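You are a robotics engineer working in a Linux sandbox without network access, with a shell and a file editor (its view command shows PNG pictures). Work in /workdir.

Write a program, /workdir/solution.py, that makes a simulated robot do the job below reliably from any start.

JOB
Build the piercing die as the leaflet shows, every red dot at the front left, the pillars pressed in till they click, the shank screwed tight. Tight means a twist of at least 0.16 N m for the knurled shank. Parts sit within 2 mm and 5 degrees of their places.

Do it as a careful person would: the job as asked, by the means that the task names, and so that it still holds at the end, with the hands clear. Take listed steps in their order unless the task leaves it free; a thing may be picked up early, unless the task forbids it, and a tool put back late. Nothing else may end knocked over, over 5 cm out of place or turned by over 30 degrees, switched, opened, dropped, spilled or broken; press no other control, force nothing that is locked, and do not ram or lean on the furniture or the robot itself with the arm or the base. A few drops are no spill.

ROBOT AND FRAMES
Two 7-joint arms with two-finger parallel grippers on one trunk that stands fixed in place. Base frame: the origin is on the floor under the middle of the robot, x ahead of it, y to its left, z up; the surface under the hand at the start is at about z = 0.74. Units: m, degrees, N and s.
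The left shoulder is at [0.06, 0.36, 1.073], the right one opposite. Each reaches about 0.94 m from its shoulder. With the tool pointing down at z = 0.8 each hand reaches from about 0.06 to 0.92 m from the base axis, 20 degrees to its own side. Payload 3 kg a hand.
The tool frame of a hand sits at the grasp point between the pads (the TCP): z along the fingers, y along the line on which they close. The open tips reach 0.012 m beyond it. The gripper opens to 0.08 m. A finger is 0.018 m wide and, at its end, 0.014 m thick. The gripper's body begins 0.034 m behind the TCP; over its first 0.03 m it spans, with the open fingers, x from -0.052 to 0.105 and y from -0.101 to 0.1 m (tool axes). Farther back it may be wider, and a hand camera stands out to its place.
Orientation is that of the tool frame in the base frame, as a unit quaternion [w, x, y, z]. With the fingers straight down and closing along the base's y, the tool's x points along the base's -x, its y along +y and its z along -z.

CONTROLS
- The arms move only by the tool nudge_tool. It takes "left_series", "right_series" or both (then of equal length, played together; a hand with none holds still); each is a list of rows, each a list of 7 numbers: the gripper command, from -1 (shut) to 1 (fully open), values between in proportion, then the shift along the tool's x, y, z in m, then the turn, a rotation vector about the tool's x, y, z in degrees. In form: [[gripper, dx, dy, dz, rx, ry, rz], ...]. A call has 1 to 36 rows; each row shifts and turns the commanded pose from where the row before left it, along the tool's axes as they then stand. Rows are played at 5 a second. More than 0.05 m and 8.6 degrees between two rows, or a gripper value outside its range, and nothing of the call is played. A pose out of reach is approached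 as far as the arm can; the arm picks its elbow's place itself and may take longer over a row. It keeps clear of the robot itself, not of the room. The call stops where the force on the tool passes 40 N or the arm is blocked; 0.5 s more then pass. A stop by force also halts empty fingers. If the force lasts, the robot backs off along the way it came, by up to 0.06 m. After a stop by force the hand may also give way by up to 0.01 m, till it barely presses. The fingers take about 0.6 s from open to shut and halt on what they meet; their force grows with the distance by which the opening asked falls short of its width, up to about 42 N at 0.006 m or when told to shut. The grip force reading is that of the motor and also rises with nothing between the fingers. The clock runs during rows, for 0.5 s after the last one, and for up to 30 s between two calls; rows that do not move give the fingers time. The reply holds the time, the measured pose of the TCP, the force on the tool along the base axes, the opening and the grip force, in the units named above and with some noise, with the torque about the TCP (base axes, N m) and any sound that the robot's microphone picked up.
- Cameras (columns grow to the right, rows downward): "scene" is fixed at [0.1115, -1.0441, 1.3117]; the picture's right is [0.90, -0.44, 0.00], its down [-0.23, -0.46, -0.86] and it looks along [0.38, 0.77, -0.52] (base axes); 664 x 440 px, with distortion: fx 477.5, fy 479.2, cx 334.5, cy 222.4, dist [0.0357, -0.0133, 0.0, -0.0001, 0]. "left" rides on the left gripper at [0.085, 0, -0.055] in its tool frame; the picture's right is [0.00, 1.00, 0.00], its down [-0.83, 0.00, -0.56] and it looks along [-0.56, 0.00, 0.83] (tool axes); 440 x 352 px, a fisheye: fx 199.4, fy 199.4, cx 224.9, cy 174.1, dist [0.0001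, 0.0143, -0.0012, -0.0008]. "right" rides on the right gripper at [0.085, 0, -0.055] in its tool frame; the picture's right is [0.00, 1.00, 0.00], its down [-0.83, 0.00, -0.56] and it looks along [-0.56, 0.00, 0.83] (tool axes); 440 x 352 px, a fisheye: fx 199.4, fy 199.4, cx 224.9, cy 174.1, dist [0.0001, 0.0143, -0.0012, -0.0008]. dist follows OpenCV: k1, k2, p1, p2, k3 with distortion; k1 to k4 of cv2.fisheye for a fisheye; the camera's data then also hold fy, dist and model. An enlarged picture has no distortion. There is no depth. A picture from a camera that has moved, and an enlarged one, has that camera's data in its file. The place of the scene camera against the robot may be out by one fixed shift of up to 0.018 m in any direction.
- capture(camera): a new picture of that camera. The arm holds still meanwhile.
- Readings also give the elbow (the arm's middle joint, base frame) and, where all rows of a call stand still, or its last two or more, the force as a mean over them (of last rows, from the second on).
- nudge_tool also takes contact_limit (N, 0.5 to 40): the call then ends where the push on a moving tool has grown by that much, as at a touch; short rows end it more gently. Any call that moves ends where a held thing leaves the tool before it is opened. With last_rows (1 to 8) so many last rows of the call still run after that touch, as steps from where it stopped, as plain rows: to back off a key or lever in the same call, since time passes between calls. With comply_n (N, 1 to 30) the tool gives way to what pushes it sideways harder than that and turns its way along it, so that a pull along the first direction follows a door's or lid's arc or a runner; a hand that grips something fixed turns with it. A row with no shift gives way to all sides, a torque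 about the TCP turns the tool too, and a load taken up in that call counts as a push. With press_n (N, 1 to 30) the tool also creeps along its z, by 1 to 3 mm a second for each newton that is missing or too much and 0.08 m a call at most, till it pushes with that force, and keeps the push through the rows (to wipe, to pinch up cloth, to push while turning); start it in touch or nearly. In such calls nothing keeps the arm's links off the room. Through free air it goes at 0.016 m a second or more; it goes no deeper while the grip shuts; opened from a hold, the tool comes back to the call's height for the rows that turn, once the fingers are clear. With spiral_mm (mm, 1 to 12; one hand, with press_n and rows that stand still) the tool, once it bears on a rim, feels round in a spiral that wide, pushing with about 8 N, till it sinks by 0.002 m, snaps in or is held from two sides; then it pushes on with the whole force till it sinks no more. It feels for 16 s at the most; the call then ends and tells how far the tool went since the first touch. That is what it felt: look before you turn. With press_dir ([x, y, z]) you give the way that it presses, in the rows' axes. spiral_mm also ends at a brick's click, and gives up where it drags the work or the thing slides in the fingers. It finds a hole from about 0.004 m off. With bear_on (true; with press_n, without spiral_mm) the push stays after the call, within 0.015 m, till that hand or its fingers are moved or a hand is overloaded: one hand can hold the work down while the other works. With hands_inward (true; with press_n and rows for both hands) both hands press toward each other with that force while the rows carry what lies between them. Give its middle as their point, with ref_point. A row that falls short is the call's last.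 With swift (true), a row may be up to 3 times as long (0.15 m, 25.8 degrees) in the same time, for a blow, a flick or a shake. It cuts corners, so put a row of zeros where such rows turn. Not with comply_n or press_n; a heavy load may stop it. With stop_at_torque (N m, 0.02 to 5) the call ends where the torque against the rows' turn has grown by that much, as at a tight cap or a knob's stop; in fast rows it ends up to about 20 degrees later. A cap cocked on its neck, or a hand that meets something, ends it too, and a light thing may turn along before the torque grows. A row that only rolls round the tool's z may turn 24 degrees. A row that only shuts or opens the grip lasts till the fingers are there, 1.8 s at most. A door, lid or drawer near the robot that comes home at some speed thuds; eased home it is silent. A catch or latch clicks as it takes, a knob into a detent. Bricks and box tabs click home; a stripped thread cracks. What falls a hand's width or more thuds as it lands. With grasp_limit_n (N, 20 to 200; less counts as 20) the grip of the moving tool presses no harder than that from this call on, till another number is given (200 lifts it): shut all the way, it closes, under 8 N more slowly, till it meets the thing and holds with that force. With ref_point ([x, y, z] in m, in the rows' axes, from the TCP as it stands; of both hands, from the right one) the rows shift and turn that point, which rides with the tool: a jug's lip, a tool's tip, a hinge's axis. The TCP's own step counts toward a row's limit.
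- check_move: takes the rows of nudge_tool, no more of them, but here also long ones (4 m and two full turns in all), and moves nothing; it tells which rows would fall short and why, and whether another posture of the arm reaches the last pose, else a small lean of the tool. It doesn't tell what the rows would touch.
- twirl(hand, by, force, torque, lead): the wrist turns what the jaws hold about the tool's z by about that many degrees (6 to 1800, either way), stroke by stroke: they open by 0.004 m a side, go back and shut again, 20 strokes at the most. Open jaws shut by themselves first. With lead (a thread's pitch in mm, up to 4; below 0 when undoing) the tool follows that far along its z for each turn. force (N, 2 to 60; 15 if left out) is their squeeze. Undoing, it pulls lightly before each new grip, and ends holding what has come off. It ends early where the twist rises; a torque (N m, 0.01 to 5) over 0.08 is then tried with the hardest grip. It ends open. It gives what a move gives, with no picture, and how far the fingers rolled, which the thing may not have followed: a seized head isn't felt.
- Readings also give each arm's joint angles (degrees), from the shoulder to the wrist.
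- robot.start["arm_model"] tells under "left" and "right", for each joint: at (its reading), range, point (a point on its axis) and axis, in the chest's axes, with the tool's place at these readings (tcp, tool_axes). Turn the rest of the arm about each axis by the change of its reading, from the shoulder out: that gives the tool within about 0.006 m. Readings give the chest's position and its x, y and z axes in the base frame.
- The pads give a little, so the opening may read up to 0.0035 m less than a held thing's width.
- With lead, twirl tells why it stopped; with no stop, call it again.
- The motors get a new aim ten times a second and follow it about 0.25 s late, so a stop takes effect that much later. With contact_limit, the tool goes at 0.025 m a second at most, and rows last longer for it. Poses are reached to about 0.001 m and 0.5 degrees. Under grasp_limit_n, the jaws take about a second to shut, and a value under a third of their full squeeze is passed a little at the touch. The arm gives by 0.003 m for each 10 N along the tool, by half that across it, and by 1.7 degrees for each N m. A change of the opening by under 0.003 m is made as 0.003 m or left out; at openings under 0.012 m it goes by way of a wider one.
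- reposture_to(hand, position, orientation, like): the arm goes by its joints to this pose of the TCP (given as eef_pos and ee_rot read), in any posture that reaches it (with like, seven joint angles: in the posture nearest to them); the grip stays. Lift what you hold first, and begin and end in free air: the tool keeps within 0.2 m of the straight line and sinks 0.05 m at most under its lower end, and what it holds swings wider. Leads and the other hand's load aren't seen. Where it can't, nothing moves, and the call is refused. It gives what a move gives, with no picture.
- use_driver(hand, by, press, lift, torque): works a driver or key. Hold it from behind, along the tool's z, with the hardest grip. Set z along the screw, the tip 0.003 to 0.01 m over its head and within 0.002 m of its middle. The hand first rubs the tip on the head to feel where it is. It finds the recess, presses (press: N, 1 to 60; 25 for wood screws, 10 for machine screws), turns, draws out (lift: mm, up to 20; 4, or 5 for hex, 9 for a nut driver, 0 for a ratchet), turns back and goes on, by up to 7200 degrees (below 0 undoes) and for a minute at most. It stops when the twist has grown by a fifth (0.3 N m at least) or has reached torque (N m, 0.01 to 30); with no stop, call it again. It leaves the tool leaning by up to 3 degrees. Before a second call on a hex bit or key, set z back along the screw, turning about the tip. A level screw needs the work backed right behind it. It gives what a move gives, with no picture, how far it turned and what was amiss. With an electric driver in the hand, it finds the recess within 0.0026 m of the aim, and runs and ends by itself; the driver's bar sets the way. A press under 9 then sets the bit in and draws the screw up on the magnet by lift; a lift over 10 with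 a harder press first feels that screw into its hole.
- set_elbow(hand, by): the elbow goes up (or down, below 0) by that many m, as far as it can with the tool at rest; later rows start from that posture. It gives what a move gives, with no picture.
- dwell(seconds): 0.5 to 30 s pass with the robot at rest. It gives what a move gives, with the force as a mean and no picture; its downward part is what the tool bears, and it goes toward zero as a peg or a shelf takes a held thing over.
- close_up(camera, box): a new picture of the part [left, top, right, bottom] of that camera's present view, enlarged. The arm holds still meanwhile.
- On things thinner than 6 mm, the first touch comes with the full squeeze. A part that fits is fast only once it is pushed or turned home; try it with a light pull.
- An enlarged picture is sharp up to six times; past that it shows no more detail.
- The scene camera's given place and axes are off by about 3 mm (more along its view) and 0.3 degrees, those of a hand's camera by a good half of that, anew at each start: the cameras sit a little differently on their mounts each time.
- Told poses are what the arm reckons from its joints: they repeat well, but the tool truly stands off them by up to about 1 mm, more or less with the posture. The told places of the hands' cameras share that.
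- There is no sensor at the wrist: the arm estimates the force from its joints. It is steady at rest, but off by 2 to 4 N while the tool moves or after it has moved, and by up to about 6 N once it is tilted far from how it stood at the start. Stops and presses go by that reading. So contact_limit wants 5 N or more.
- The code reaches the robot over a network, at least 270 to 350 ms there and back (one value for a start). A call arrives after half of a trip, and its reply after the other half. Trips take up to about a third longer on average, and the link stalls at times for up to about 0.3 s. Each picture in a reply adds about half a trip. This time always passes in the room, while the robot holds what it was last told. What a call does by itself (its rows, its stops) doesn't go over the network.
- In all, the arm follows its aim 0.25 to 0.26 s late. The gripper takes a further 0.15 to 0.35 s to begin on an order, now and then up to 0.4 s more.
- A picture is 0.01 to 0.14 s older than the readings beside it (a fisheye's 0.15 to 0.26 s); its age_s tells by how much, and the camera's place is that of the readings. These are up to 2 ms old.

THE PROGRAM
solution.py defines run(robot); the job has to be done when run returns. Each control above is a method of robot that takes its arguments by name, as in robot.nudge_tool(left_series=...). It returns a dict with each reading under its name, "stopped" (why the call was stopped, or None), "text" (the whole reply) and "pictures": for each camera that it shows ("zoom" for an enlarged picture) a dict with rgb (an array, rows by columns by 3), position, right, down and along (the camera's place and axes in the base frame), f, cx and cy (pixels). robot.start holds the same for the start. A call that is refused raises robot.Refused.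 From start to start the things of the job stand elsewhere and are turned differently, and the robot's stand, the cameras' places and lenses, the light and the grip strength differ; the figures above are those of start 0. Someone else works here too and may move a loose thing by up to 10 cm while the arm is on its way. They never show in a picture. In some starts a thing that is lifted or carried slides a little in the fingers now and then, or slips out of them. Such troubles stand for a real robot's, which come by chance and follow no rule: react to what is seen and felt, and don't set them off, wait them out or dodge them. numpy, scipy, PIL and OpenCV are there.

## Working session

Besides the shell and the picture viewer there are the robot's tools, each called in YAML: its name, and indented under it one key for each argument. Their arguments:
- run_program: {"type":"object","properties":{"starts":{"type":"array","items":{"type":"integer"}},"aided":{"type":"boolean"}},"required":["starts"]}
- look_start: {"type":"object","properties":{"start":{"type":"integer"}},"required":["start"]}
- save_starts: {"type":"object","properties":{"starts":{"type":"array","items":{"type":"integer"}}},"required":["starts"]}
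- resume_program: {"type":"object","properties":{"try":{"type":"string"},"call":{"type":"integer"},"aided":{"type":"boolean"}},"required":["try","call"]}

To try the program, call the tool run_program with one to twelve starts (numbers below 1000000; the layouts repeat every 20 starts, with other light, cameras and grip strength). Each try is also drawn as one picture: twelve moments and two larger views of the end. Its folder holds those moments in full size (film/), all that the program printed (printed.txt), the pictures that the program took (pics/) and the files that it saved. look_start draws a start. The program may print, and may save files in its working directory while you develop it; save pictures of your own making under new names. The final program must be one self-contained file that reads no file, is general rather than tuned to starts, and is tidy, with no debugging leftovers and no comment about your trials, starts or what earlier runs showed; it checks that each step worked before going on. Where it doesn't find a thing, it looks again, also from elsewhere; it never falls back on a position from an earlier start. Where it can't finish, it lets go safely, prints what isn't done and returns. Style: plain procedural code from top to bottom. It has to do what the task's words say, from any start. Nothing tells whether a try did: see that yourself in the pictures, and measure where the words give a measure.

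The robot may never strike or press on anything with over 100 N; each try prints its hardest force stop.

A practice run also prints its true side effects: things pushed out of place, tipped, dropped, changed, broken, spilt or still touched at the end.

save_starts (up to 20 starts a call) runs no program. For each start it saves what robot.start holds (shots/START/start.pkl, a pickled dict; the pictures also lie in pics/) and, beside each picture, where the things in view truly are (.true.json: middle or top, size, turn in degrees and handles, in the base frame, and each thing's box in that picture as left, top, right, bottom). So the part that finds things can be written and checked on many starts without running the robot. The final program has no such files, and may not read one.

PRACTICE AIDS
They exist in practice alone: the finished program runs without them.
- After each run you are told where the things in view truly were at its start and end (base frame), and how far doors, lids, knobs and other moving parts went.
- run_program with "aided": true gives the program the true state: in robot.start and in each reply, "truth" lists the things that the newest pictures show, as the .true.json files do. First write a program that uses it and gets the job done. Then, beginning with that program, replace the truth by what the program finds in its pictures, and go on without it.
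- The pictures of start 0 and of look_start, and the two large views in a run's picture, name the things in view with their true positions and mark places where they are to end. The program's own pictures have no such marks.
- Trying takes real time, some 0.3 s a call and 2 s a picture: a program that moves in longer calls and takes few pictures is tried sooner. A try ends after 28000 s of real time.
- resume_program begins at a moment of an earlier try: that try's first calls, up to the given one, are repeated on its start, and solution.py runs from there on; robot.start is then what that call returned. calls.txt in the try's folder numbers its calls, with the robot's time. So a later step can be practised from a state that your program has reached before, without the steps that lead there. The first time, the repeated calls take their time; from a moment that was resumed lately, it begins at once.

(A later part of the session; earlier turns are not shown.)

```bash
cd /workdir/dev; cat s1.py s2.py s3.py s3b.py
```

```text
"""Build the piercing die: find the parts with the hand cameras, then fit them in the leaflet's order.

Lengths are in metres unless marked MM. A pose is a 4 x 4 matrix. A thing's own frame lies in the middle
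of its underside with z up; a plate's x runs along it and its red dot is at -x, -y.
"""
from itertools import product

import cv2
import numpy as np
from numpy.linalg import inv, norm
from scipy.ndimage import maximum_filter1d
from scipy.optimize import linear_sum_assignment
from scipy.spatial.transform import Rotation

MM = 0.001
TABLE = 0.74
UP = np.array([0.0, 0.0, 1.0])
SIDE = {"left": 1, "right": -1}
OTHER = {"left": "right", "right": "left"}

ROBOT = None
READ = {}      # the newest readings
ARM = {}       # for each hand: commanded pose, finger command, camera mount, held thing
THINGS = []    # everything that is known to stand on the bench
LOST = []      # things that are no longer where they were last seen


class Trouble(Exception):
    """A step did not work out."""


# ---------------------------------------------------------------- poses

def shift(x=0.0, y=0.0, z=0.0):
    pose = np.eye(4)
    pose[:3, 3] = x, y, z
    return pose


def turn(axis, degrees):
    c, s = np.cos(np.radians(degrees)), np.sin(np.radians(degrees))
    i, j = {"x": (1, 2), "y": (2, 0), "z": (0, 1)}[axis]
    pose = np.eye(4)
    pose[i, i], pose[i, j], pose[j, i], pose[j, j] = c, -s, s, c
    return pose


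def twist(step):
    """The pose made of a shift step[:3] and a rotation vector step[3:] in radians."""
    pose = shift(*step[:3])
    pose[:3, :3] = cv2.Rodrigues(np.array(step[3:], float))[0]
    return pose


def apply(pose, points):
    return np.asarray(points) @ pose[:3, :3].T + pose[:3, 3]


def rotation_between(a, b):
    """The rotation vector from pose a to pose b in the axes of a, in degrees."""
    return np.degrees(Rotation.from_matrix(a[:3, :3].T @ b[:3, :3]).as_rotvec())


def wrap(degrees):
    return (degrees + 180) % 360 - 180


def yaw_of(pose):
    """How far a pose is turned about the vertical, judged by its y axis."""
    return float(np.degrees(np.arctan2(-pose[0, 1], pose[1, 1])))


def tilt_of(pose):
    return float(np.degrees(np.arccos(np.clip(pose[2, 2], -1, 1))))


def tool_pose(position, yaw=0.0, pitch=0.0):
    """Fingers down and turned by yaw; a positive pitch raises the camera's side."""
    return shift(*position) @ turn("z", yaw) @ turn("y", 180 + pitch)


def lifted(pose, height):
    return shift(z=height) @ pose


# ---------------------------------------------------------------- shapes (given in mm)
# An edge point is a row of place and direction. A solid is a row of x, y, bottom, top, half length and
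# half width; a half width of 0 makes it a cylinder.

def ring(radius, z, x=0.0, y=0.0):
    angle = np.linspace(0, 2 * np.pi, int(16 + 2 * radius), endpoint=False)
    c, s = np.cos(angle), np.sin(angle)
    return np.c_[(x + radius * c) * MM, (y + radius * s) * MM, np.full(len(c), z * MM), -s, c, 0 * c]


def line(a, b, spacing=5.0):
    a, b = np.array(a, float), np.array(b, float)
    count = max(int(norm(b - a) / spacing), 2)
    share = (np.arange(count)[:, None] + 0.5) / count
    return np.c_[(a + share * (b - a)) * MM, np.tile((b - a) / norm(b - a), (count, 1))]


def outline(length, width, z, x=0.0):
    corners = [(x + i * length / 2, j * width / 2, z) for i, j in ((-1, -1), (1, -1), (1, 1), (-1, 1))]
    return np.vstack([line(corners[i - 1], corners[i]) for i in range(4)])


def turned_part(colour, steps, face, bore=0.0, girdles=()):
    """A round part, from its steps (radius, bottom, top), its top face's radius, its bore's and more rings on it."""
    radius, _, height = steps[-1]
    edges = [ring(face, height)] + ([ring(bore, height)] if bore else []) + [ring(*girdle) for girdle in girdles]
    return {"round": True, "colour": colour, "height": height * MM, "width": 2 * radius * MM,
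            "radius": radius * MM, "bore": bore * MM, "edges": np.vstack(edges),
            "face": ring((face + bore) / 2, height)[:, :3],
            "solids": np.array([[0, 0, low, high, r, 0] for r, low, high in steps]) * MM}


def plate_face(length, width, height, holes, dots=()):
    edges = [outline(length, width, height)] + [ring(r, height, x, y) for x, y, r in [*holes, *dots]]
    edges += [ring(r - 1, height - 1, x, y) for x, y, r in holes]
    return {"height": height * MM, "edges": np.vstack(edges), "holes": [*holes, *dots], "bores": holes,
            "solids": np.array([[0, 0, 0, height, length / 2, width / 2]]) * MM}


def plate_part(colour, length, width, height, holes, dot):
    """A plate, with its holes (x, y, radius at the top), its red dot (x, y, radius) and its looks from below."""
    return {"round": False, "colour": colour, "width": width * MM, "radius": length / 2 * MM,
            "dot": np.array([*dot[:2], height]) * MM, "face": outline(length - 12, width - 12, height)[:, :3],
            "under": plate_face(length, width, height, [(x, -y, r) for x, y, r in holes]),
            **plate_face(length, width, height, holes, [dot])}


def row_of_holes(*radii):
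    return [(x, 0, radius) for x, radius in zip(ROW, radii)]


SIZES = ("small", "medium", "large")
ROW = (-24, 0, 25)
DOWEL_HOLES = [(-44, -15, 7.3), (46, 11, 7.3)]
PILLAR_HOLES = [(-76, 0, 10.3), (76, 0, 10.3)]

SHAPES = {
    "lower shoe": plate_part("blue", 220, 110, 24, DOWEL_HOLES + PILLAR_HOLES, (-96, -42, 6)),
    "die block": plate_part("steel", 112, 54, 16, DOWEL_HOLES + row_of_holes(8.3, 9.8, 11.3), (-26, -20, 4.8)),
    "stripper plate": plate_part("black", 188, 50, 8, PILLAR_HOLES + row_of_holes(4.8, 5.8, 6.8), (-86, -18, 4.8)),
    "punch plate": plate_part("steel", 188, 50, 10, PILLAR_HOLES + row_of_holes(6.3, 7.3, 8.3), (-86, -18, 4.8)),
    "upper shoe": plate_part("blue", 192, 54, 22, PILLAR_HOLES, (-88, -20, 4.8)),
    "dowel": turned_part("steel", [(6, 0, 28)], 5, 0, [(6, 26.4), (6, 1.6), (5, 0)]),
    "pillar": turned_part("steel", [(9, 0, 130)], 7, 0, [(9, z) for z in (126.8, 110.8, 109.8, 104.7, 103.7, 18, 1)]),
    "collar": turned_part("brass", [(15, 0, 30)], 14.3, 10.3, [(15, 0.5), (10.3, 0)]),
    "spring": turned_part("yellow", [(15, 0, 32)], 15, 10),
    "shank": turned_part("black", [(5, 0, 12), (15.2, 12, 52)], 13),
    "rack": {"round": False, "colour": "wood", "height": 6 * MM, "radius": 122 * MM, "edges": outline(200, 44, 30),
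             "holes": [(x, 0, 14) for x in (-111, 111)],
             "solids": np.array([[0, 0, 0, 30, 100, 22], [0, 0, 0, 6, 122, 12]]) * MM},
    "leaflet": {"round": False, "height": 315 * MM, "radius": 275 * MM,
                "solids": np.array([[85, 0, -20, 315, 85, 215]]) * MM},
}
for step, size in enumerate(SIZES):
    SHAPES[size + " button"] = turned_part("black", [(7 + 1.5 * step, 0, 26)], 6.2 + 1.5 * step, 3.9 + step,
                                           [(7 + 1.5 * step, 0.6), (3.9 + step, 0)])
    SHAPES[size + " punch"] = turned_part("steel", [(3 + step, 0, 16), (5 + step, 16, 46), (8 + step, 46, 56)],
                                          7.2 + step, 0, [(3 + step, 0.4), (8 + step, 46.4), (8 + step, 54.7)])
SHAPES["spring"]["coils"] = np.vstack([ring(12.6, 2.4), ring(12.6, 29.6)])
SHAPES["upper shoe"]["edges"] = np.vstack([SHAPES["upper shoe"]["edges"], ring(19, 32), ring(6, 32)])
SHAPES["upper shoe"]["solids"] = np.vstack([SHAPES["upper shoe"]["solids"], np.array([0, 0, 22, 32, 19.5, 0]) * MM])
SHAPES["upper shoe"]["holes"] += [(0, 0, 22)]
SHAPES["upper shoe"]["under"] = plate_face(192, 54, 32, PILLAR_HOLES + row_of_holes(9.3, 10.3, 11.3))
SHAPES["upper shoe"]["under"]["solids"] = np.array([[0, 0, 10, 32, 96, 27], [0, 0, 0, 10, 19.5, 0]]) * MM

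TWICE = ("dowel", "pillar", "collar", "spring", "rack")
EITHER_END_UP = ("dowel", "button", "collar", "spring")
IN_RACK = {"dowel": 49 * MM, "pillar": 136 * MM, "shank": 70 * MM}    # how high their tops stand at first


def hand_solids(gap):
    """The gripper as boxes in its tool frame."""
    half = gap / 2 / MM
    boxes = [[0, side * (half + 7), -8, 12, 10, 7] for side in (-1, 1)]
    boxes += [[0, side * (half + 9.5), -16, -8, 11, 9.5] for side in (-1, 1)]
    boxes += [[0, side * (half + 13), -36, -16, 11, 13] for side in (-1, 1)]
    boxes += [[0, 0, -60, -34, 23, 101], [0, 0, -105, -60, 32, 103], [-41, 0, -100, -54, 11, 18],
              [88, 0, -85, -48, 18, 14], [57, 0, -110, -72, 28, 6], [0, 0, -215, -105, 46, 0]]
    return np.array(boxes) * MM


def new_thing(kind, pose, state="loose"):
    return {"kind": kind, "pose": pose, "state": state, "overturned": False, **SHAPES[kind]}


def face_up(thing):
    return {**thing, **SHAPES[thing["kind"]], "overturned": False}


def face_down(plate):
    return {**plate, **plate["under"], "overturned": True}


def standing(x, y, yaw=0.0, z=TABLE):
    return shift(x, y, z) @ turn("z", yaw)


def lying(kind, x, y, yaw, z=TABLE):
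    """The pose of a round part that lies on its side with its middle over x, y and its top toward yaw."""
    solids, middle = SHAPES[kind]["solids"], SHAPES[kind]["height"] / 2
    _, _, shoulder, _, radius, _ = solids[-1]
    slope = (radius - solids[0, 4]) / shoulder if shoulder > middle else 0.0
    return (standing(x, y, yaw, z + radius - slope * (shoulder - middle))
            @ turn("y", 90 - np.degrees(slope)) @ shift(z=-middle))


def is_lying(thing):
    return thing["round"] and tilt_of(thing["pose"]) > 45


def is_level(thing):
    return tilt_of(thing["pose"]) < 0.5


def last_word(thing):
    return thing["kind"].split()[-1]


def middle_of(thing):
    return apply(thing["pose"], [0, 0, thing["height"] / 2])


def corners_of(thing):
    """The corners of the boxes round a thing's solids."""
    corners = [(x + i * a, y + j * (b or a), z) for x, y, low, high, a, b in thing["solids"]
               for i in (-1, 1) for j in (-1, 1) for z in (low, high)]
    return apply(thing["pose"], corners)


def top_of(thing):
    return apply(thing["pose"], [0, 0, thing["height"]])


def distance_to(solids, points):
    """How far each point, given in the solids' frame, is outside of them."""
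    nearest = np.full(len(points), 9.0)
    for x, y, low, high, a, b in solids:
        dx, dy = np.abs(points[:, 0] - x), np.abs(points[:, 1] - y)
        gaps = [dx - a, dy - b] if b else [np.hypot(dx, dy) - a]
        gaps = np.array(gaps + [np.maximum(low - points[:, 2], points[:, 2] - high)])
        nearest = np.minimum(nearest, norm(np.maximum(gaps, 0), axis=0) + np.minimum(gaps.max(0), 0))
    return nearest


def blocked(solids, eye, points, grow, trim):
    """Which points the solids, made wider and shorter by so much, hide from the eye; all in their frame."""
    rays = points - eye
    rays[np.abs(rays) < 1e-9] = 1e-9
    hidden = np.zeros(len(points), bool)
    for x, y, low, high, a, b in solids:
        spans = [(np.array([[low + trim], [high - trim]]) - eye[2]) / rays[:, 2]]
        if b:
            spans += [(middle + np.array([[-1], [1]]) * (half + grow) - eye[i]) / rays[:, i]
                      for i, middle, half in ((0, x, a), (1, y, b))]
        else:
            away = eye[:2] - [x, y]
            square = (rays[:, :2] ** 2).sum(1)
            closest = -rays[:, :2] @ away / square
            room = closest ** 2 - (away @ away - (a + grow) ** 2) / square
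            spans.append(closest + np.array([[-1], [1]]) * np.sqrt(np.maximum(room, 0)))
        spans = np.array(spans)
        hidden |= np.maximum(spans.min(1).max(0), 0) < np.minimum(spans.max(1).min(0), 1) - 1e-6
    return hidden


# ---------------------------------------------------------------- the arms

CAMERA = shift(0.085, 0, -0.055) @ turn("y", -34.2) @ turn("z", 90)    # a hand camera in its tool's frame

SHORT = "it fell short"


def note(reply):
    READ.update({key: value for key, value in reply.items() if key != "pictures"})
    return reply


def measured(hand):
    w, x, y, z = READ[hand + "_ee_rot"]
    pose = shift(*(ARM[hand]["bias"] + READ[hand + "_eef_pos"]))
    pose[:3, :3] = Rotation.from_quat([x, y, z, w]).as_matrix()
    return pose


def joints_of(hand):
    return np.array(READ[hand + "_joint angles"], float)


def force_on(hand):
    return np.array(READ[hand + "_force"], float)


def set_up(robot):
    global ROBOT
    ROBOT = robot
    note(robot.start)
    THINGS.clear()
    LOST.clear()
    for hand in SIDE:
        model = robot.start["arm_model"][hand]
        chest = shift(*READ["chest position"])
        chest[:3, :3] = np.array(READ["chest axes"]).T
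        tool = shift(*model["tcp"])
        tool[:3, :3] = Rotation.from_matrix(np.array(model["tool_axes"]).T).as_matrix()
        axes = np.array(model["axis"]) @ chest[:3, :3].T
        lens = robot.start["pictures"][hand]
        aim = camera_pose(lens) @ inv(CAMERA)
        ARM[hand] = {"aim": aim, "bias": aim[:3, 3] - READ[hand + "_eef_pos"], "gap": READ[hand + "_width"],
                     "held": None, "heard": "", "failed": [], "mount": np.eye(4), "lens": lens,
                     "at": np.array(model["at"]), "range": np.array(model["range"]), "tool": chest @ tool,
                     "points": apply(chest, model["point"]),
                     "axes": axes / norm(axes, axis=1, keepdims=True)}


def between(a, b, share):
    pose = a @ twist(np.r_[0, 0, 0, np.radians(rotation_between(a, b)) * share])
    pose[:3, 3] = a[:3, 3] + share * (b[:3, 3] - a[:3, 3])
    return pose


def rows_along(start, poses, gap, step=0.04, spin=8.0):
    """The rows that lead from start through the poses."""
    rows = []
    for goal in poses:
        count = int(np.ceil(max(norm(goal[:3, 3] - start[:3, 3]) / step,
                                norm(rotation_between(start, goal)) / spin, 1)))
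        before = start
        for i in range(count):
            pose = between(start, goal, (i + 1) / count)
            rows.append([float(np.clip(gap / 0.04 - 1, -1, 1))] + apply(inv(before), pose[:3, 3]).tolist()
                        + rotation_between(before, pose).tolist())
            before = pose
        start = goal
    return rows


def take_in(hand, reply, trust):
    """Bring what is known of the hand and its load up to date, with this trust in the measured pose."""
    arm = ARM[hand]
    note(reply)
    arm["heard"] += str(reply.get("heard", "")) + " "
    arm["aim"] = between(arm["aim"], measured(hand), 1 if reply["stopped"] else trust)
    thing = arm["held"]
    if thing:
        thing["pose"] = measured(hand) @ arm["grip"]
        if "left the tool" in (reply["stopped"] or "") or READ[hand + "_width"] < arm["width"] - 4 * MM:
            arm["held"] = None
            lose(thing)
            raise Trouble(f"the {thing['kind']} slipped out of the {hand} hand")
    return reply["stopped"]


def move(hand, *poses, step=0.04, rest=2, trust=0.3, **options):
    """Lead the tool through the poses. Returns why it was stopped, or None."""
    arm = ARM[hand]
    rows = rows_along(arm["aim"], poses, arm["gap"], step)
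    rows += [rows[0][:1] + [0.0] * 6] * rest
    trust = 1 if "press_n" in options else min(trust * (1 + norm(np.array(rows)[:, 1:4], axis=1).sum() / 0.1), 1)
    while rows:
        played, rows = rows[:36], rows[36:]
        reply = ROBOT.nudge_tool(**{hand + "_series": played}, **options)
        DEBUG_reply(hand, reply, poses[-1], options)  # DEBUG
        for row in played:
            arm["aim"] = arm["aim"] @ twist(np.r_[row[1:4], np.radians(row[4:])])
        aim = arm["aim"]
        if take_in(hand, reply, 0 if rows else trust):
            return reply["stopped"]
        if "press_n" not in options and (norm(measured(hand)[:3, 3] - aim[:3, 3]) > 10 * MM
                                         or norm(rotation_between(measured(hand), aim)) > 4):
            arm["aim"] = measured(hand)
            print("  short:", DEBUG_short(reply)[-300:])  # DEBUG
            return SHORT
    return None


def set_gap(hand, gap, **options):
    ARM[hand]["gap"] = min(gap, 0.08)
    return move(hand, ARM[hand]["aim"], trust=0, **options)


# ---------------------------------------------------------------- the cameras

def camera_pose(picture):
    pose = shift(*picture["position"])
    pose[:3, :3] = Rotation.from_matrix(np.c_[picture["right"], picture["down"], picture["along"]]).as_matrix()
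    return pose


def fisheye_pixels(lens, slopes):
    """Where directions, given as right and down over along, show in the plain picture."""
    radius = norm(slopes, axis=1, keepdims=True) + 1e-9
    angle = np.arctan(radius)
    angle = angle * (1 + sum(k * angle ** (2 * i + 2) for i, k in enumerate(lens["dist"])))
    return slopes / radius * angle * lens["f"] + [lens["cx"], lens["cy"]]


def box_for(lens, middle, half):
    """The box whose enlargement shows a square of directions."""
    height, width = lens["rgb"].shape[:2]
    centre = fisheye_pixels(lens, middle[None])[0]
    low = fisheye_pixels(lens, middle - np.diag([half, half])).diagonal().copy()
    high = fisheye_pixels(lens, middle + np.diag([half, half])).diagonal().copy()
    for _ in range(8):
        corners = np.array([[x, y] for x in (low[0], high[0]) for y in (low[1], high[1])])
        angles = (corners - [lens["cx"], lens["cy"]]) / lens["f"]
        radius = norm(angles, axis=1, keepdims=True) + 1e-9
        slopes = angles / radius * np.tan(np.minimum(radius, 1.25))
        low = centre + (low - centre) * np.clip(half / np.maximum(middle - slopes.min(0), 1e-3), 0.7, 1.3) ** 0.7
        high = centre + (high - centre) * np.clip(half / np.maximum(slopes.max(0) - middle, 1e-3), 0.7, 1.3) ** 0.7
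    low = np.clip(low, 0, [width - 12, height - 12])
    high = np.clip(high, low + 12, [width, height])
    return [round(float(v), 1) for v in (*low, *high)]


def photo(hand, points):
    """An enlarged picture from the hand's camera that just shows these points."""
    arm = ARM[hand]
    seen = apply(inv(measured(hand) @ CAMERA), points)
    slopes = np.clip(seen[:, :2] / np.maximum(seen[:, 2:], 0.02), [-1.5, -1.25], [1.5, 0.9])
    half = max(np.ptp(slopes, axis=0).max() / 2, 0.15)
    box = box_for(arm["lens"], (slopes.min(0) + slopes.max(0)) / 2, half)
    zoom = ROBOT.close_up(camera=hand, box=box)["pictures"]["zoom"]
    told = camera_pose(zoom)
    picture = {"rgb": np.asarray(zoom["rgb"]), "f": zoom["f"], "centre": np.array([zoom["cx"], zoom["cy"]]) - 0.5,
               "told": told, "pose": told @ arm["mount"], "tool": told @ inv(CAMERA),
               "hand": hand, "width": READ[hand + "_width"]}
    arm["bias"] = arm["bias"] + 0.15 * (picture["tool"] - measured(hand))[:3, 3]
    DEBUG_keep(picture)  # DEBUG
    return picture


def project(picture, points):
    seen = apply(inv(picture["pose"]), points)
    return picture["f"] * seen[..., :2] / np.maximum(seen[..., 2:], 1e-3) + picture["centre"]


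def around(middle, reach):
    return np.asarray(middle) + reach * np.array([[1, 0, 0], [-1, 0, 0], [0, 1, 0], [0, -1, 0]])


# ---------------------------------------------------------------- reach

def forward(hand, joints):
    """The tool's pose, and a point on each joint's axis with that axis, for these joint angles."""
    arm = ARM[hand]
    rotation, offset = np.eye(3), np.zeros(3)
    points, axes = [], []
    for point, axis, angle in zip(arm["points"], arm["axes"], np.radians(joints - arm["at"])):
        points.append(rotation @ point + offset)
        axes.append(rotation @ axis)
        rotation = rotation @ cv2.Rodrigues(axis * angle)[0]
        offset = points[-1] - rotation @ point
    pose = shift(*offset)
    pose[:3, :3] = rotation
    return pose @ arm["tool"], np.array(points), np.array(axes)


def heading(hand, pose):
    away = pose[:3, 3] - ARM[hand]["points"][0]
    return float(np.degrees(np.arctan2(away[1], away[0])))


def unwound_yaw(hand, pose):
    """The pose's yaw, on that full turn which the wrist can take."""
    middle = heading(hand, pose) - 45 * SIDE[hand]
    return middle + wrap(yaw_of(pose) - middle)


def posture(hand, pose):
    """Elbow-up joint angles that reach the pose, or None."""
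    arm = ARM[hand]
    swing = -SIDE[hand] * heading(hand, pose)
    rest = np.array([swing, 15, 0, 110, 0, 55, swing + SIDE[hand] * unwound_yaw(hand, pose)])
    joints = rest.copy()
    for i in range(30):
        tool, points, axes = forward(hand, joints)
        miss = np.r_[pose[:3, 3] - tool[:3, 3], 0.3 * cv2.Rodrigues(pose[:3, :3] @ tool[:3, :3].T)[0].ravel()]
        if i > 3 and norm(miss) < 0.5 * MM:
            return joints
        jacobian = np.r_[np.cross(axes, tool[:3, 3] - points).T, 0.3 * axes.T]
        solver = jacobian.T @ inv(jacobian @ jacobian.T + 1e-4 * np.eye(6))
        pull = np.radians(rest - joints) * [0, 0, 0.3, 0, 0, 0, 0] * (i < 4)
        step = np.degrees(solver @ (miss - jacobian @ pull) + pull)
        joints = np.clip(joints + step / max(1, np.abs(step).max() / 25), *arm["range"].T)
    return None


def strain(hand, pose):
    """0 for a pose in easy reach, up to 1 near a limit or the other arm, more for one that the arm should not take."""
    wrist = pose[:3, 3] - 0.207 * pose[:3, 2]
    crowding = (0.32 - norm((wrist - ARM[OTHER[hand]]["points"][0])[:2])) / 0.05
    wrist = wrist - ARM[hand]["points"][0]
    along = wrist @ pose[:3, 2]
    stretch = np.hypot(along, norm(wrist - along * pose[:3, 2]) - 0.088)
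    joints = posture(hand, pose) if stretch < 0.713 else None
    if joints is None:
        return 9.0
    room = np.minimum(joints - ARM[hand]["range"][:, 0], ARM[hand]["range"][:, 1] - joints)
    return float(max(0, crowding, (stretch - 0.66) / 0.053, (25 - room.min()) / 20))
```

```bash
cd /workdir/dev; cat s6.py s7.py s8.py
```

```text
# ---------------------------------------------------------------- keeping clear

def skin_of(solids, spacing):
    """Points spread over the solids' faces."""
    points = []
    for x, y, low, high, a, b in solids:
        spans = ((x - a, x + a), (y - (b or a), y + (b or a)), (low, high))
        grid = np.stack(np.meshgrid(*[np.linspace(*span, int(np.ptp(span) / spacing) + 2) for span in spans]), -1)
        outer = np.ones(grid.shape[:3], bool)
        outer[1:-1, 1:-1, 1:-1] = False
        grid = grid[outer]
        if not b:
            away = grid[:, :2] - [x, y]
            grid[:, :2] = [x, y] + away * a / np.maximum(norm(away, axis=1, keepdims=True), a)
        points.append(grid)
    return np.vstack(points)


PARKS = {hand: tool_pose([0.36, 0.6 * side, 1.1]) for hand, side in SIDE.items()}
TALLEST_LOOSE = 60 * MM
BODY_SKIN = np.vstack([skin_of(hand_solids(0)[6:11], 11 * MM), skin_of(hand_solids(0)[11:], 25 * MM)])
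FINGER_SKIN = skin_of(hand_solids(0)[[1, 3, 5]], 5 * MM)


def hand_skin(gap):
    finger = FINGER_SKIN + [0, gap / 2, 0]
    return np.vstack([finger, finger * [1, -1, 1], BODY_SKIN])


def clearance(points, skip=(), enough=30 * MM):
    """How far the points stay from all known things, each taken with the room under it."""
    nearest = enough
    for thing in THINGS:
        if thing["state"] == "held" or any(thing is other for other in skip):
            continue
        upright = thing["pose"][2, 2] > 0.99
        reach = 1.2 * thing["radius"] + nearest + (0 if upright else thing["height"])
        near = points[(np.abs(points[:, :2] - thing["pose"][:2, 3]) < reach).all(1)]
        if len(near):
            solids = thing["solids"] - [0, 0, upright, 0, 0, 0]
            nearest = min(nearest, distance_to(solids, apply(inv(thing["pose"]), near)).min())
    return nearest


def room_for(hand, pose, floor=TABLE):
    """The clearance of the hand and of what it holds, a level floor included."""
    arm = ARM[hand]
    points = hand_skin(arm["gap"])
    if arm["held"]:
        points = np.vstack([points, apply(arm["grip"], skin_of(arm["held"]["solids"], 8 * MM))])
    points = apply(pose, points)
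    return min(clearance(points), points[:, 2].min() - floor)


def polar(hand, pose):
    """A tool pose as distance and heading from the shoulder, height, lean and the wrist's turn."""
    away, angle = pose[:3, 3] - ARM[hand]["points"][0], heading(hand, pose)
    facing = turn("z", -angle) @ pose
    lean = np.cross(UP, -facing[:3, 2])
    lean *= np.arccos(np.clip(-facing[2, 2], -1, 1)) / max(norm(lean), 1e-9)
    middle = -45 * SIDE[hand]
    spin = middle + wrap(yaw_of(twist(np.r_[0, 0, 0, -lean]) @ facing) - middle)
    return np.array([np.hypot(*away[:2]), angle, pose[2, 3], *lean[:2], spin])


def from_polar(hand, values):
    distance, angle, z, lean_x, lean_y, spin = values
    return (shift(*ARM[hand]["points"][0][:2], z) @ turn("z", angle) @ twist([distance, 0, 0, lean_x, lean_y, 0])
            @ tool_pose([0, 0, 0], spin))


def travel(hand, goal, again=True):
    """Go round the shoulder to the goal, over the things on the bench; with a load slowly and low."""
    start, loaded = ARM[hand]["aim"], bool(ARM[hand]["held"])
    first, last = polar(hand, start), polar(hand, goal)
    change = np.abs(last - first)
    count = int(max(np.hypot(change[0], np.radians(change[1]) * max(first[0], last[0])) / 0.018,
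                    (change[1] + change[5] + np.degrees(np.hypot(*change[3:5]))) / 6)) + 1
    ways = first + np.linspace(0, 1, count + 1)[:, None] * (last - first)
    ways[:, 2] = min(first[2], last[2]) if loaded else ways[:, 2]
    wanted = np.clip(min(room_for(hand, start), room_for(hand, goal)) - 0.5 * MM, 8 * MM, 14 * MM)
    for values in ways[1:-1]:
        while values[2] < 1.25 and room_for(hand, from_polar(hand, values), TABLE + TALLEST_LOOSE * (not loaded)) < wanted:
            values[2] += 0.008
    ways[[0, -1], 2] = first[2], last[2]
    ways[:, 2] = maximum_filter1d(ways[:, 2], 5)
    path = [from_polar(hand, values) for values in ways[::1 if loaded else 2]] + [from_polar(hand, ways[-1]), goal]
    path = [pose for before, pose in zip([start] + path, path) if np.abs(pose - before).max() > 1e-6] or [goal]
    stopped = move(hand, *path, step=0.02 if loaded else 0.045)
    if stopped == SHORT:
        reached = np.argmin([norm((pose - ARM[hand]["aim"])[:3, 3]) for pose in path])
        move(hand, *([start] + path)[reached:reached // 2:-1] or [start], step=0.02)
        move(hand, lifted(ARM[hand]["aim"], max(PARKS[hand][2, 3] - ARM[hand]["aim"][2, 3], 0)), step=0.02)
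        if ARM[hand]["aim"][2, 3] > 0.98:
            reposture(hand, PARKS[hand])
            if again:
                return travel(hand, goal, False)
    if stopped:
        ARM[hand]["failed"].append(goal)
        raise Trouble(f"the {hand} hand was stopped on its way: {stopped}")


def is_askew(hand):
    """Whether the arm has drifted far from its usual posture."""
    usual = posture(hand, ARM[hand]["aim"])
    return usual is None or np.abs(joints_of(hand) - usual).max() > 30


def reposture(hand, pose):
    """Go by the joints to a pose high in free air, into the arm's usual posture there."""
    usual = posture(hand, pose)
    x, y, z, w = Rotation.from_matrix(pose[:3, :3]).as_quat().tolist()
    try:
        if usual is not None:
            take_in(hand, ROBOT.reposture_to(hand=hand, position=pose[:3, 3].tolist(), orientation=[w, x, y, z],
                                             like=usual.round(1).tolist()), 1)
        print("  reposture", hand, usual is not None and usual.round(), joints_of(hand).round(), DEBUG_six(inv(pose) @ measured(hand)), READ["time"], READ["stopped"])  # DEBUG
    except ROBOT.Refused as refusal:
        print(f"The {hand} arm keeps its posture: {refusal}")


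def park(hand):
    if np.abs(ARM[hand]["aim"] - PARKS[hand]).max() > 0.02:
        travel(hand, PARKS[hand])
        if is_askew(hand):
            reposture(hand, PARKS[hand])
# ---------------------------------------------------------------- looking round

def go_and_look(hand, pose):
    """Travel to a pose for a picture, which can also be taken from elsewhere if the hand does not get there."""
    try:
        park(OTHER[hand])
        if is_askew(hand):
            park(hand)
        travel(hand, pose)
    except Trouble as trouble:
        print(f"Looking from elsewhere, as {trouble}.")


def go_above(hand, x, y):
    """Bring the hand's camera high above a point of the bench, or as near to that as it gets."""
    pose = tool_pose([x + 0.07, y, 1.07], 0, 10)
    away = np.r_[pose[:2, 3] - ARM[hand]["points"][0][:2], 0]
    for step in (0, 2, -2, 4, -4, 6, -6, 8, -8, *range(-10, -60, -3)):
        goal = shift(*(step * 0.01 * away / norm(away))) @ pose
        if strain(hand, goal) < 0.8:
            go_and_look(hand, goal)
            return


def nearer_hand(y):
    return "left" if y > 0 else "right"


def learn_bench_colour(pictures):
    for hand in {picture["hand"] for picture in pictures}:
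        pixels = [smooth(picture)[::8, ::8].reshape(-1, 3) for picture in pictures if picture["hand"] == hand]
        ARM[hand]["bench"] = np.median(np.vstack(pixels), 0)


def sweep(places):
    """Pictures of the bench before and behind each place, taken with the nearer hand."""
    pictures = []
    for x, y in sorted(places, key=lambda place: nearer_hand(place[1])):
        go_above(nearer_hand(y), x, y)
        pictures += [photo(nearer_hand(y), around([x + ahead, y, TABLE], 0.21)) for ahead in (-0.09, 0.13)]
    return pictures


def bench_places(stagger):
    x, y = known("lower shoe")[0]["pose"][:2, 3]
    return ([(x - 0.15, y + along + stagger) for along in np.arange(-0.5, 0.61, 0.2)]
            + [(x + 0.05, y + along - stagger) for along in np.arange(0.6, -0.61, -0.2)])


def calibrate(hand):
    """Find how the camera sits on the hand, by turning it round a hole of the lower shoe at two heights."""
    shoe = known("lower shoe")[0]
    hole = apply(shoe["pose"], [-76 * MM * SIDE[hand], 0, shoe["height"]])
    facing = shift(*hole) @ turn("z", heading(hand, shift(*hole)))
    spins = -45 * SIDE[hand] + np.array([-115, 0, 115])
    for lean in range(0, 41, 5):
        poses = [facing @ turn("y", -lean) @ tool_pose([0, 0, height], spin)
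                 for height, order in ((0.17, 1), (0.06 + lean * MM, -1)) for spin in spins[::order]]
        if max(strain(hand, pose) for pose in poses) < 0.7:
            break
    pictures = []
    for pose in poses:
        while room_for(hand, pose) < 15 * MM or apply(pose, hand_skin(ARM[hand]["gap"]))[:, 2].min() < TABLE + 0.07:
            pose = lifted(pose, 10 * MM)
        go_and_look(hand, pose)
        pictures.append(photo(hand, around(hole, 0.05)))
    for reach in (5 * MM, 2 * MM, 1 * MM):
        score = fit([shoe], pictures, [4, 4, 0, 0, 0, 1], reach=reach, mount_play=[3, 3, 3, 0.25, 0.25, 0.25])
    ARM[hand].update(mount=inv(pictures[0]["told"]) @ pictures[0]["pose"], shoe=shoe["pose"])
    print(hand, "lean", lean, "score", round(score, 2), DEBUG_six(ARM[hand]["mount"]), DEBUG_six(shoe["pose"]))  # DEBUG
    return score


def survey():
    """Find everything on the bench and calibrate both hand cameras."""
    for hand in SIDE:
        move(hand, lifted(ARM[hand]["aim"], max(0.0, 1.08 - ARM[hand]["aim"][2, 3])))
    pictures = []
    for place in ((0.52, -0.2), (0.55, -0.4), (0.52, 0.05), (0.36, -0.1), (0.66, -0.2), (0.5, 0.3), (0.5, -0.65)):
        if not known("lower shoe"):
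            pictures += sweep([place])
            learn_bench_colour(pictures)
            take_stock(pictures, ["lower shoe"])
    if not known("lower shoe"):
        raise Trouble("the lower shoe is not to be found")
    known("lower shoe")[0]["state"] = "fixed"
    pictures += sweep(bench_places(0.0))
    learn_bench_colour(pictures)
    find_leaflet(pictures)
    take_stock(pictures, ["pillar"])
    for hand in SIDE:
        calibrate(hand)
    for picture in pictures:
        picture["pose"] = picture["told"] @ ARM[picture["hand"]]["mount"]
    THINGS[:] = known("lower shoe") + known("leaflet")
    take_stock(pictures)
    for stagger in (0.1, 0.05):
        if missing():
            pictures += sweep(bench_places(stagger))
            if not known("leaflet"):
                find_leaflet(pictures)
            take_stock(pictures)
    for rack in known("rack"):
        rack["state"] = "fixed"
    LOST.extend(new_thing(kind, known("lower shoe")[0]["pose"]) for kind in missing() if kind not in ("rack", "leaflet"))
    print("stock", missing(), [(t["kind"], t["pose"][:2, 3].round(3).tolist(), round(t["score"], 2)) for t in THINGS])  # DEBUG


# ---------------------------------------------------------------- choosing a grip

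# For each part: how far down from its top the fingers may take it, and how far above its seat they may let go.
HOLDS = {"dowel": ((16, 10), 8), "button": ((18, 10), 12), "pillar": ((30,), 0), "collar": ((20, 12), 65),
         "spring": ((22, 14), 40), "punch": ((18, 10), 16), "shank": ((28,), 0), "block": ((14, 8, 4), 2),
         "plate": ((9, 7), 2), "shoe": ((22, 14), 2)}


def tips_beyond(thing, pitch):
    """How far the fingers reach down beyond the grasp point at this pitch: their corners, or on a round part's axis."""
    c, s = np.cos(np.radians(pitch)), abs(np.sin(np.radians(pitch)))
    return (min(12 / c, 8 / (s + 1e-9)) if thing["round"] and not is_lying(thing) else 12 * c + 9 * s) * MM


def side_grips(thing):
    """Grips on a lying part. The cheap ones, across its foot, leave its top free for the other hand."""
    found = []
    foot = min(thing["height"] / 2, thing["height"] - 24 * MM)
    radius = next(solid[4] for solid in thing["solids"] if solid[3] > foot)
    for rank, beyond in enumerate((min(radius - 1.8 * MM, 11 * MM), min(radius - 3.2 * MM, 7 * MM))):
        for pitch in (0, 10, -10, 20, -20, 30, -30, 40, -40):
            reach = shift(z=beyond - tips_beyond(thing, pitch)) @ turn("y", pitch)
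            ways = [(0 if pitch >= 0 else 6, foot, 0, 2 * radius, 0)]
            ways += [(6, thing["height"] / 2, yaw, 2 * radius, 0) for yaw in (0, 180)]
            if thing["height"] > 0.06:
                ways += [(4 + yaw / 45 + 50 * abs(x), foot + x, yaw, 2 * radius, 0)
                         for x in (-0.04, -0.02, 0.02, 0.04) for yaw in (0, 180)]
            else:
                ways += [(8, thing["height"] / 2, yaw, thing["height"], x) for yaw in (90, -90) for x in (0, 6 * MM, -6 * MM)]
            for cost, along, yaw, width, x in ways:
                pose = shift(z=along) @ turn("y", 90) @ turn("z", yaw) @ shift(x) @ reach
                found.append((cost + 2 * rank + (abs(pitch) / 15) ** 1.5 + 100 * abs(x), pose, width))
    return found


def top_grips(thing):
    found = []
    heavy = 50.0 if thing["round"] else {"shoe": 3.0, "block": 1.0}.get(last_word(thing), 0.5)
    offsets = (0, -5, 5) if thing["round"] else (0, -11, 11, -22, 22, -33, 33)
    for rank, depth in enumerate(depth for depth in HOLDS[last_word(thing)][0] if depth * MM < thing["height"]):
        for pitch in (40,) if thing["overturned"] else (0, 8, -8, 16, -16, 24, -24, 32, -32, 40, -40):
            z = thing["height"] - depth * MM + tips_beyond(thing, pitch)
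            cost = 3 * rank + (abs(pitch) / 12) ** 1.5 + 0.1 * (pitch < 0) + 8 * (thing["kind"] == "shank" and pitch != 0)
            found += [(cost + heavy * (offset / 14) ** 2, tool_pose([offset * MM, 0, z], yaw, pitch), thing["width"])
                      for offset in offsets for yaw in ((0,) if thing["round"] else (0, 180))]
    return found


def grips_on(thing):
    return sorted((side_grips if is_lying(thing) else top_grips)(thing), key=lambda entry: entry[0])


def spins_of(thing, pose):
    """The poses in which the thing is the same as in this one."""
    if not thing["round"]:
        return [pose]
    if abs(pose[2, 2]) > 0.5:
        return [pose @ turn("z", yaw) for yaw in range(0, 360, 15)]
    ends = [pose, flipped(thing, pose)] if last_word(thing) in EITHER_END_UP else [pose]
    return [end @ turn("z", np.degrees(np.arctan2(-end[2, 1], -end[2, 0]))) for end in ends]


def reach_cost(hand, pose, rise):
    worst = strain(hand, pose)
    worst = max([worst] + [strain(hand, lifted(pose, share * rise)) for share in (0.5, 1) if worst < 0.97])
    failures = sum(norm((pose - old)[:2, 3]) < 0.02 and norm(rotation_between(pose, old)) < 35 for old in ARM[hand]["failed"])
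    return 3 * worst ** 2 + 3 * failures if worst < 0.97 else np.inf


def tight_cost(room, least):
    return np.inf if room < least else 4 * (1 - min(room / (14 * MM), 1)) ** 2


def cheapest(hand, options, rise, limit):
    """Of options (cost, tool pose, ...), the cheapest once the arm's reach is counted in."""
    best = (limit,)
    for cost, pose, *rest in sorted(options, key=lambda entry: entry[0]):
        if cost < best[0]:
            cost += reach_cost(hand, pose, rise)
            best = min(best, (cost, pose, *rest), key=lambda entry: entry[0])
    return best if len(best) > 1 else None


def ways_to_take(hand, thing, grip, width, skew=0):
    """Options of cost, tool pose, gap and the thing's frame. With a skew the closing fingers swing a lying part round."""
    options = []
    width = (width + 20 * MM * abs(np.sin(np.radians(skew)))) / np.cos(np.radians(skew))
    for frame in spins_of(thing, thing["pose"]):
        pivot = shift(*apply(frame, [0, 0, grip[2, 3]]))
        swung = pivot @ turn("z", skew) @ inv(pivot) @ frame
        if skew and clearance(apply(swung, skin_of(thing["solids"], 8 * MM)), [thing]) < 0:
            continue
        pose = swung @ grip
        for spare, cost in ((9 * MM, 0), (5.5 * MM, 1), (3 * MM, 3)):
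            points = apply(pose, hand_skin(width + 2 * spare))
            if points[:, 2].min() > TABLE + 0.5 * MM and clearance(points, [t for t in THINGS if t is not thing]) > 2.5 * MM:
                cost += tight_cost(clearance(points, [thing]), 1.5 * MM) + 0.002 * abs(polar(hand, pose)[5])
                options.append((cost + abs(skew) / 4, pose, width + 2 * spare, frame))
    return options


def ways_to_seat(hand, thing, grip, width, seat, slack=0.0):
    options = []
    off_axis = tilt_of(grip @ turn("y", 180)) > 3 or norm(grip[:2, 3]) > 3 * MM
    if thing["kind"] == "shank" and seat[2, 3] > TABLE + 0.1 and off_axis:
        return options
    for frame in spins_of(thing, seat):
        points = apply(frame @ grip, hand_skin(width + 8 * MM))
        for fall in (*range(0, 20, 2), *range(20, 70, 4)):
            if fall > HOLDS[last_word(thing)][1] * (seat[2, 3] > TABLE + 4 * MM and seat[2, 2] > 0.9):
                break
            if clearance(points + fall * MM * UP, [thing]) > 1.5 * MM - slack and points[:, 2].min() > TABLE + 0.5 * MM - slack:
                room = clearance(points + (fall + 12) * MM * UP, [thing])
                cost = tight_cost(room, 5 * MM - slack) + 0.2 * np.sqrt(fall) + 0.002 * abs(polar(hand, frame @ grip)[5])
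                options.append((cost, frame @ grip, fall * MM))
                break
    return options


def plan_for(thing, seats, rise):
    """The best way to take the thing so that it can be put at one of the seats, or None. A fallen part needs no seat."""
    best = {"cost": 36.0}
    skews = (0, 25, -25, 50, -50) if is_lying(thing) and thing["height"] > 0.04 else (0,)
    for skew, (cost, grip, width) in product(skews, grips_on(thing)):
        for hand in SIDE:
            own = cost + (hand == "left")
            taking = own + abs(skew) / 4 < best["cost"] and (not skew or width < 0.04) and cheapest(
                hand, ways_to_take(hand, thing, grip, width, skew), 0.09, best["cost"] - own)
            if not taking:
                continue
            seating = (0, grip, 0) if is_lying(thing) or thing["overturned"] else cheapest(
                hand, [way for seat in seats for way in ways_to_seat(hand, thing, grip, width, seat)],
                rise, best["cost"] - own - taking[0])
            if seating:
                best = {"cost": own + taking[0] + seating[0], "hand": hand, "thing": thing, "grip": grip,
                        "width": width, "take": taking[1], "gap": taking[2], "frame": taking[3]}
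    return best if "hand" in best else None


def way_from_grip(hand, seats, rise):
    """For the held part the best of these seats, turned as suits the hand, and its fall from there; or None."""
    arm = ARM[hand]
    ways = [way for seat in seats
            for way in ways_to_seat(hand, arm["held"], inv(arm["grip"]), arm["width"], seat, slack=1.2 * MM)]
    best = cheapest(hand, ways, rise, 99)
    return best and (best[1] @ arm["grip"], best[2])


def ways_to_drag(thing):
    """The shifts along which a hemmed-in thing can slide to where the fingers get round it, shortest first."""
    start, skin = thing["pose"], apply(thing["pose"], skin_of(thing["solids"], 6 * MM))
    along = start[:3, 2 if is_lying(thing) else 0] * [1, 1, 0]
    least = min(clearance(skin, [thing]), 2 * MM) - 1.5 * MM
    for length in (0.03, 0.06, 0.09, 0.13):
        for angle in (0, 180) if is_lying(thing) else (90, -90, 0, 180, 45, -45, 135, -135):
            way = apply(turn("z", angle), along / norm(along) * length)
            if is_at_hand(middle_of(thing) + 2 * way) and all(clearance(skin + share * way, [thing]) > least
                                                              for share in np.linspace(0.1, 1, 10)):
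                thing["pose"] = shift(*way) @ start
                freed = any(ways_to_take("right", thing, grip, width) for cost, grip, width in grips_on(thing) if cost < 6.5)
                thing["pose"] = start
                if freed:
                    yield way


def plan_drag(thing):
    """The hand, its pose with the shut finger tips on the thing, and the shift that pulls the thing clear; or None."""
    top = np.r_[middle_of(thing)[:2], middle_of(thing)[2] + (thing["radius"] if is_lying(thing) else thing["height"] / 2)]
    top[2] += thing["solids"][:, 3].max() - thing["height"]
    for way in ways_to_drag(thing):
        for hand in (nearer_hand(top[1]), OTHER[nearer_hand(top[1])]):
            options = []
            for pitch in (0, 12, -12, 24, -24, 36, -36):
                for yaw in range(0, 360, 30):
                    pose = tool_pose(top, yaw, pitch) @ shift(9 * MM * np.sign(pitch), 0, -12 * MM)
                    room = min(clearance(apply(pose, hand_skin(0)) + share * way, [thing]) for share in (0, 0.5, 1))
                    if room > 1.5 * MM:
                        options.append((tight_cost(room, 0) + abs(pitch) / 6 + reach_cost(hand, shift(*way) @ pose, 0), pose))
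            best = cheapest(hand, options, 0.05, 99)
            if best:
                return hand, best[1], way
    return None


def second_grips(hand):
    """The grips on the held part's top that this hand's fingers leave free, each with its cost, in this tool's frame."""
    arm = ARM[hand]
    thing, skin = arm["held"], hand_skin(arm["held"]["width"] + 14 * MM)
    if thing["overturned"]:
        groups = [[(cost / 9, flipped(thing, arm["grip"]) @ grip) for cost, grip, _ in top_grips(face_up(thing))
                   if grip[2, 0] > 0.5]]
    else:
        groups = [[(0, arm["grip"] @ tool_pose([0, 0, thing["height"] + (12 - depth) * MM], yaw)) for yaw in range(0, 360, 20)]
                  for depth in (26, 20, 16, 13, 11, 9, 7) if depth <= HOLDS[last_word(thing)][0][0]]
    grips = []
    for group in groups:
        if len(grips) < 6:
            grips = [(cost, pose) for cost, pose in group if distance_to(hand_solids(arm["width"]), apply(pose, skin)).min() > 2.5 * MM]
    return grips


def plan_meeting(hand):
    """Poses for the hand that holds a fallen part and for the other one to take it by its top, or None."""
    other, grips, skin = OTHER[hand], second_grips(hand), hand_skin(ARM[hand]["held"]["width"] + 14 * MM)
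    x = known("lower shoe")[0]["pose"][0, 3]
    for z in np.arange(0.82, 1.05, 0.02):
        options = []
        for back, y, yaw, pitch in product((0.1, 0.14), (0, -0.07, 0.07), (90, 70), (-45, -55)):
            pose = tool_pose([x - back, y, z], -SIDE[hand] * yaw, pitch)
            if room_for(hand, pose) > 15 * MM and strain(hand, pose) < 0.5:
                for cost, grip in grips:
                    ends = [pose @ grip, pose @ grip @ shift(z=-0.06)]
                    points = np.vstack([apply(end, skin) for end in ends])
                    if min(clearance(points), points[:, 2].min() - TABLE) > 15 * MM:
                        options.append((cost + 0.002 * abs(polar(other, ends[0])[5] + 45 * SIDE[other]), ends[0], pose))
        best = cheapest(other, options, 0.04, 0.9 + 2 * ARM[hand]["held"]["overturned"])
        if best:
            return best[2], best[1]
    return None
```

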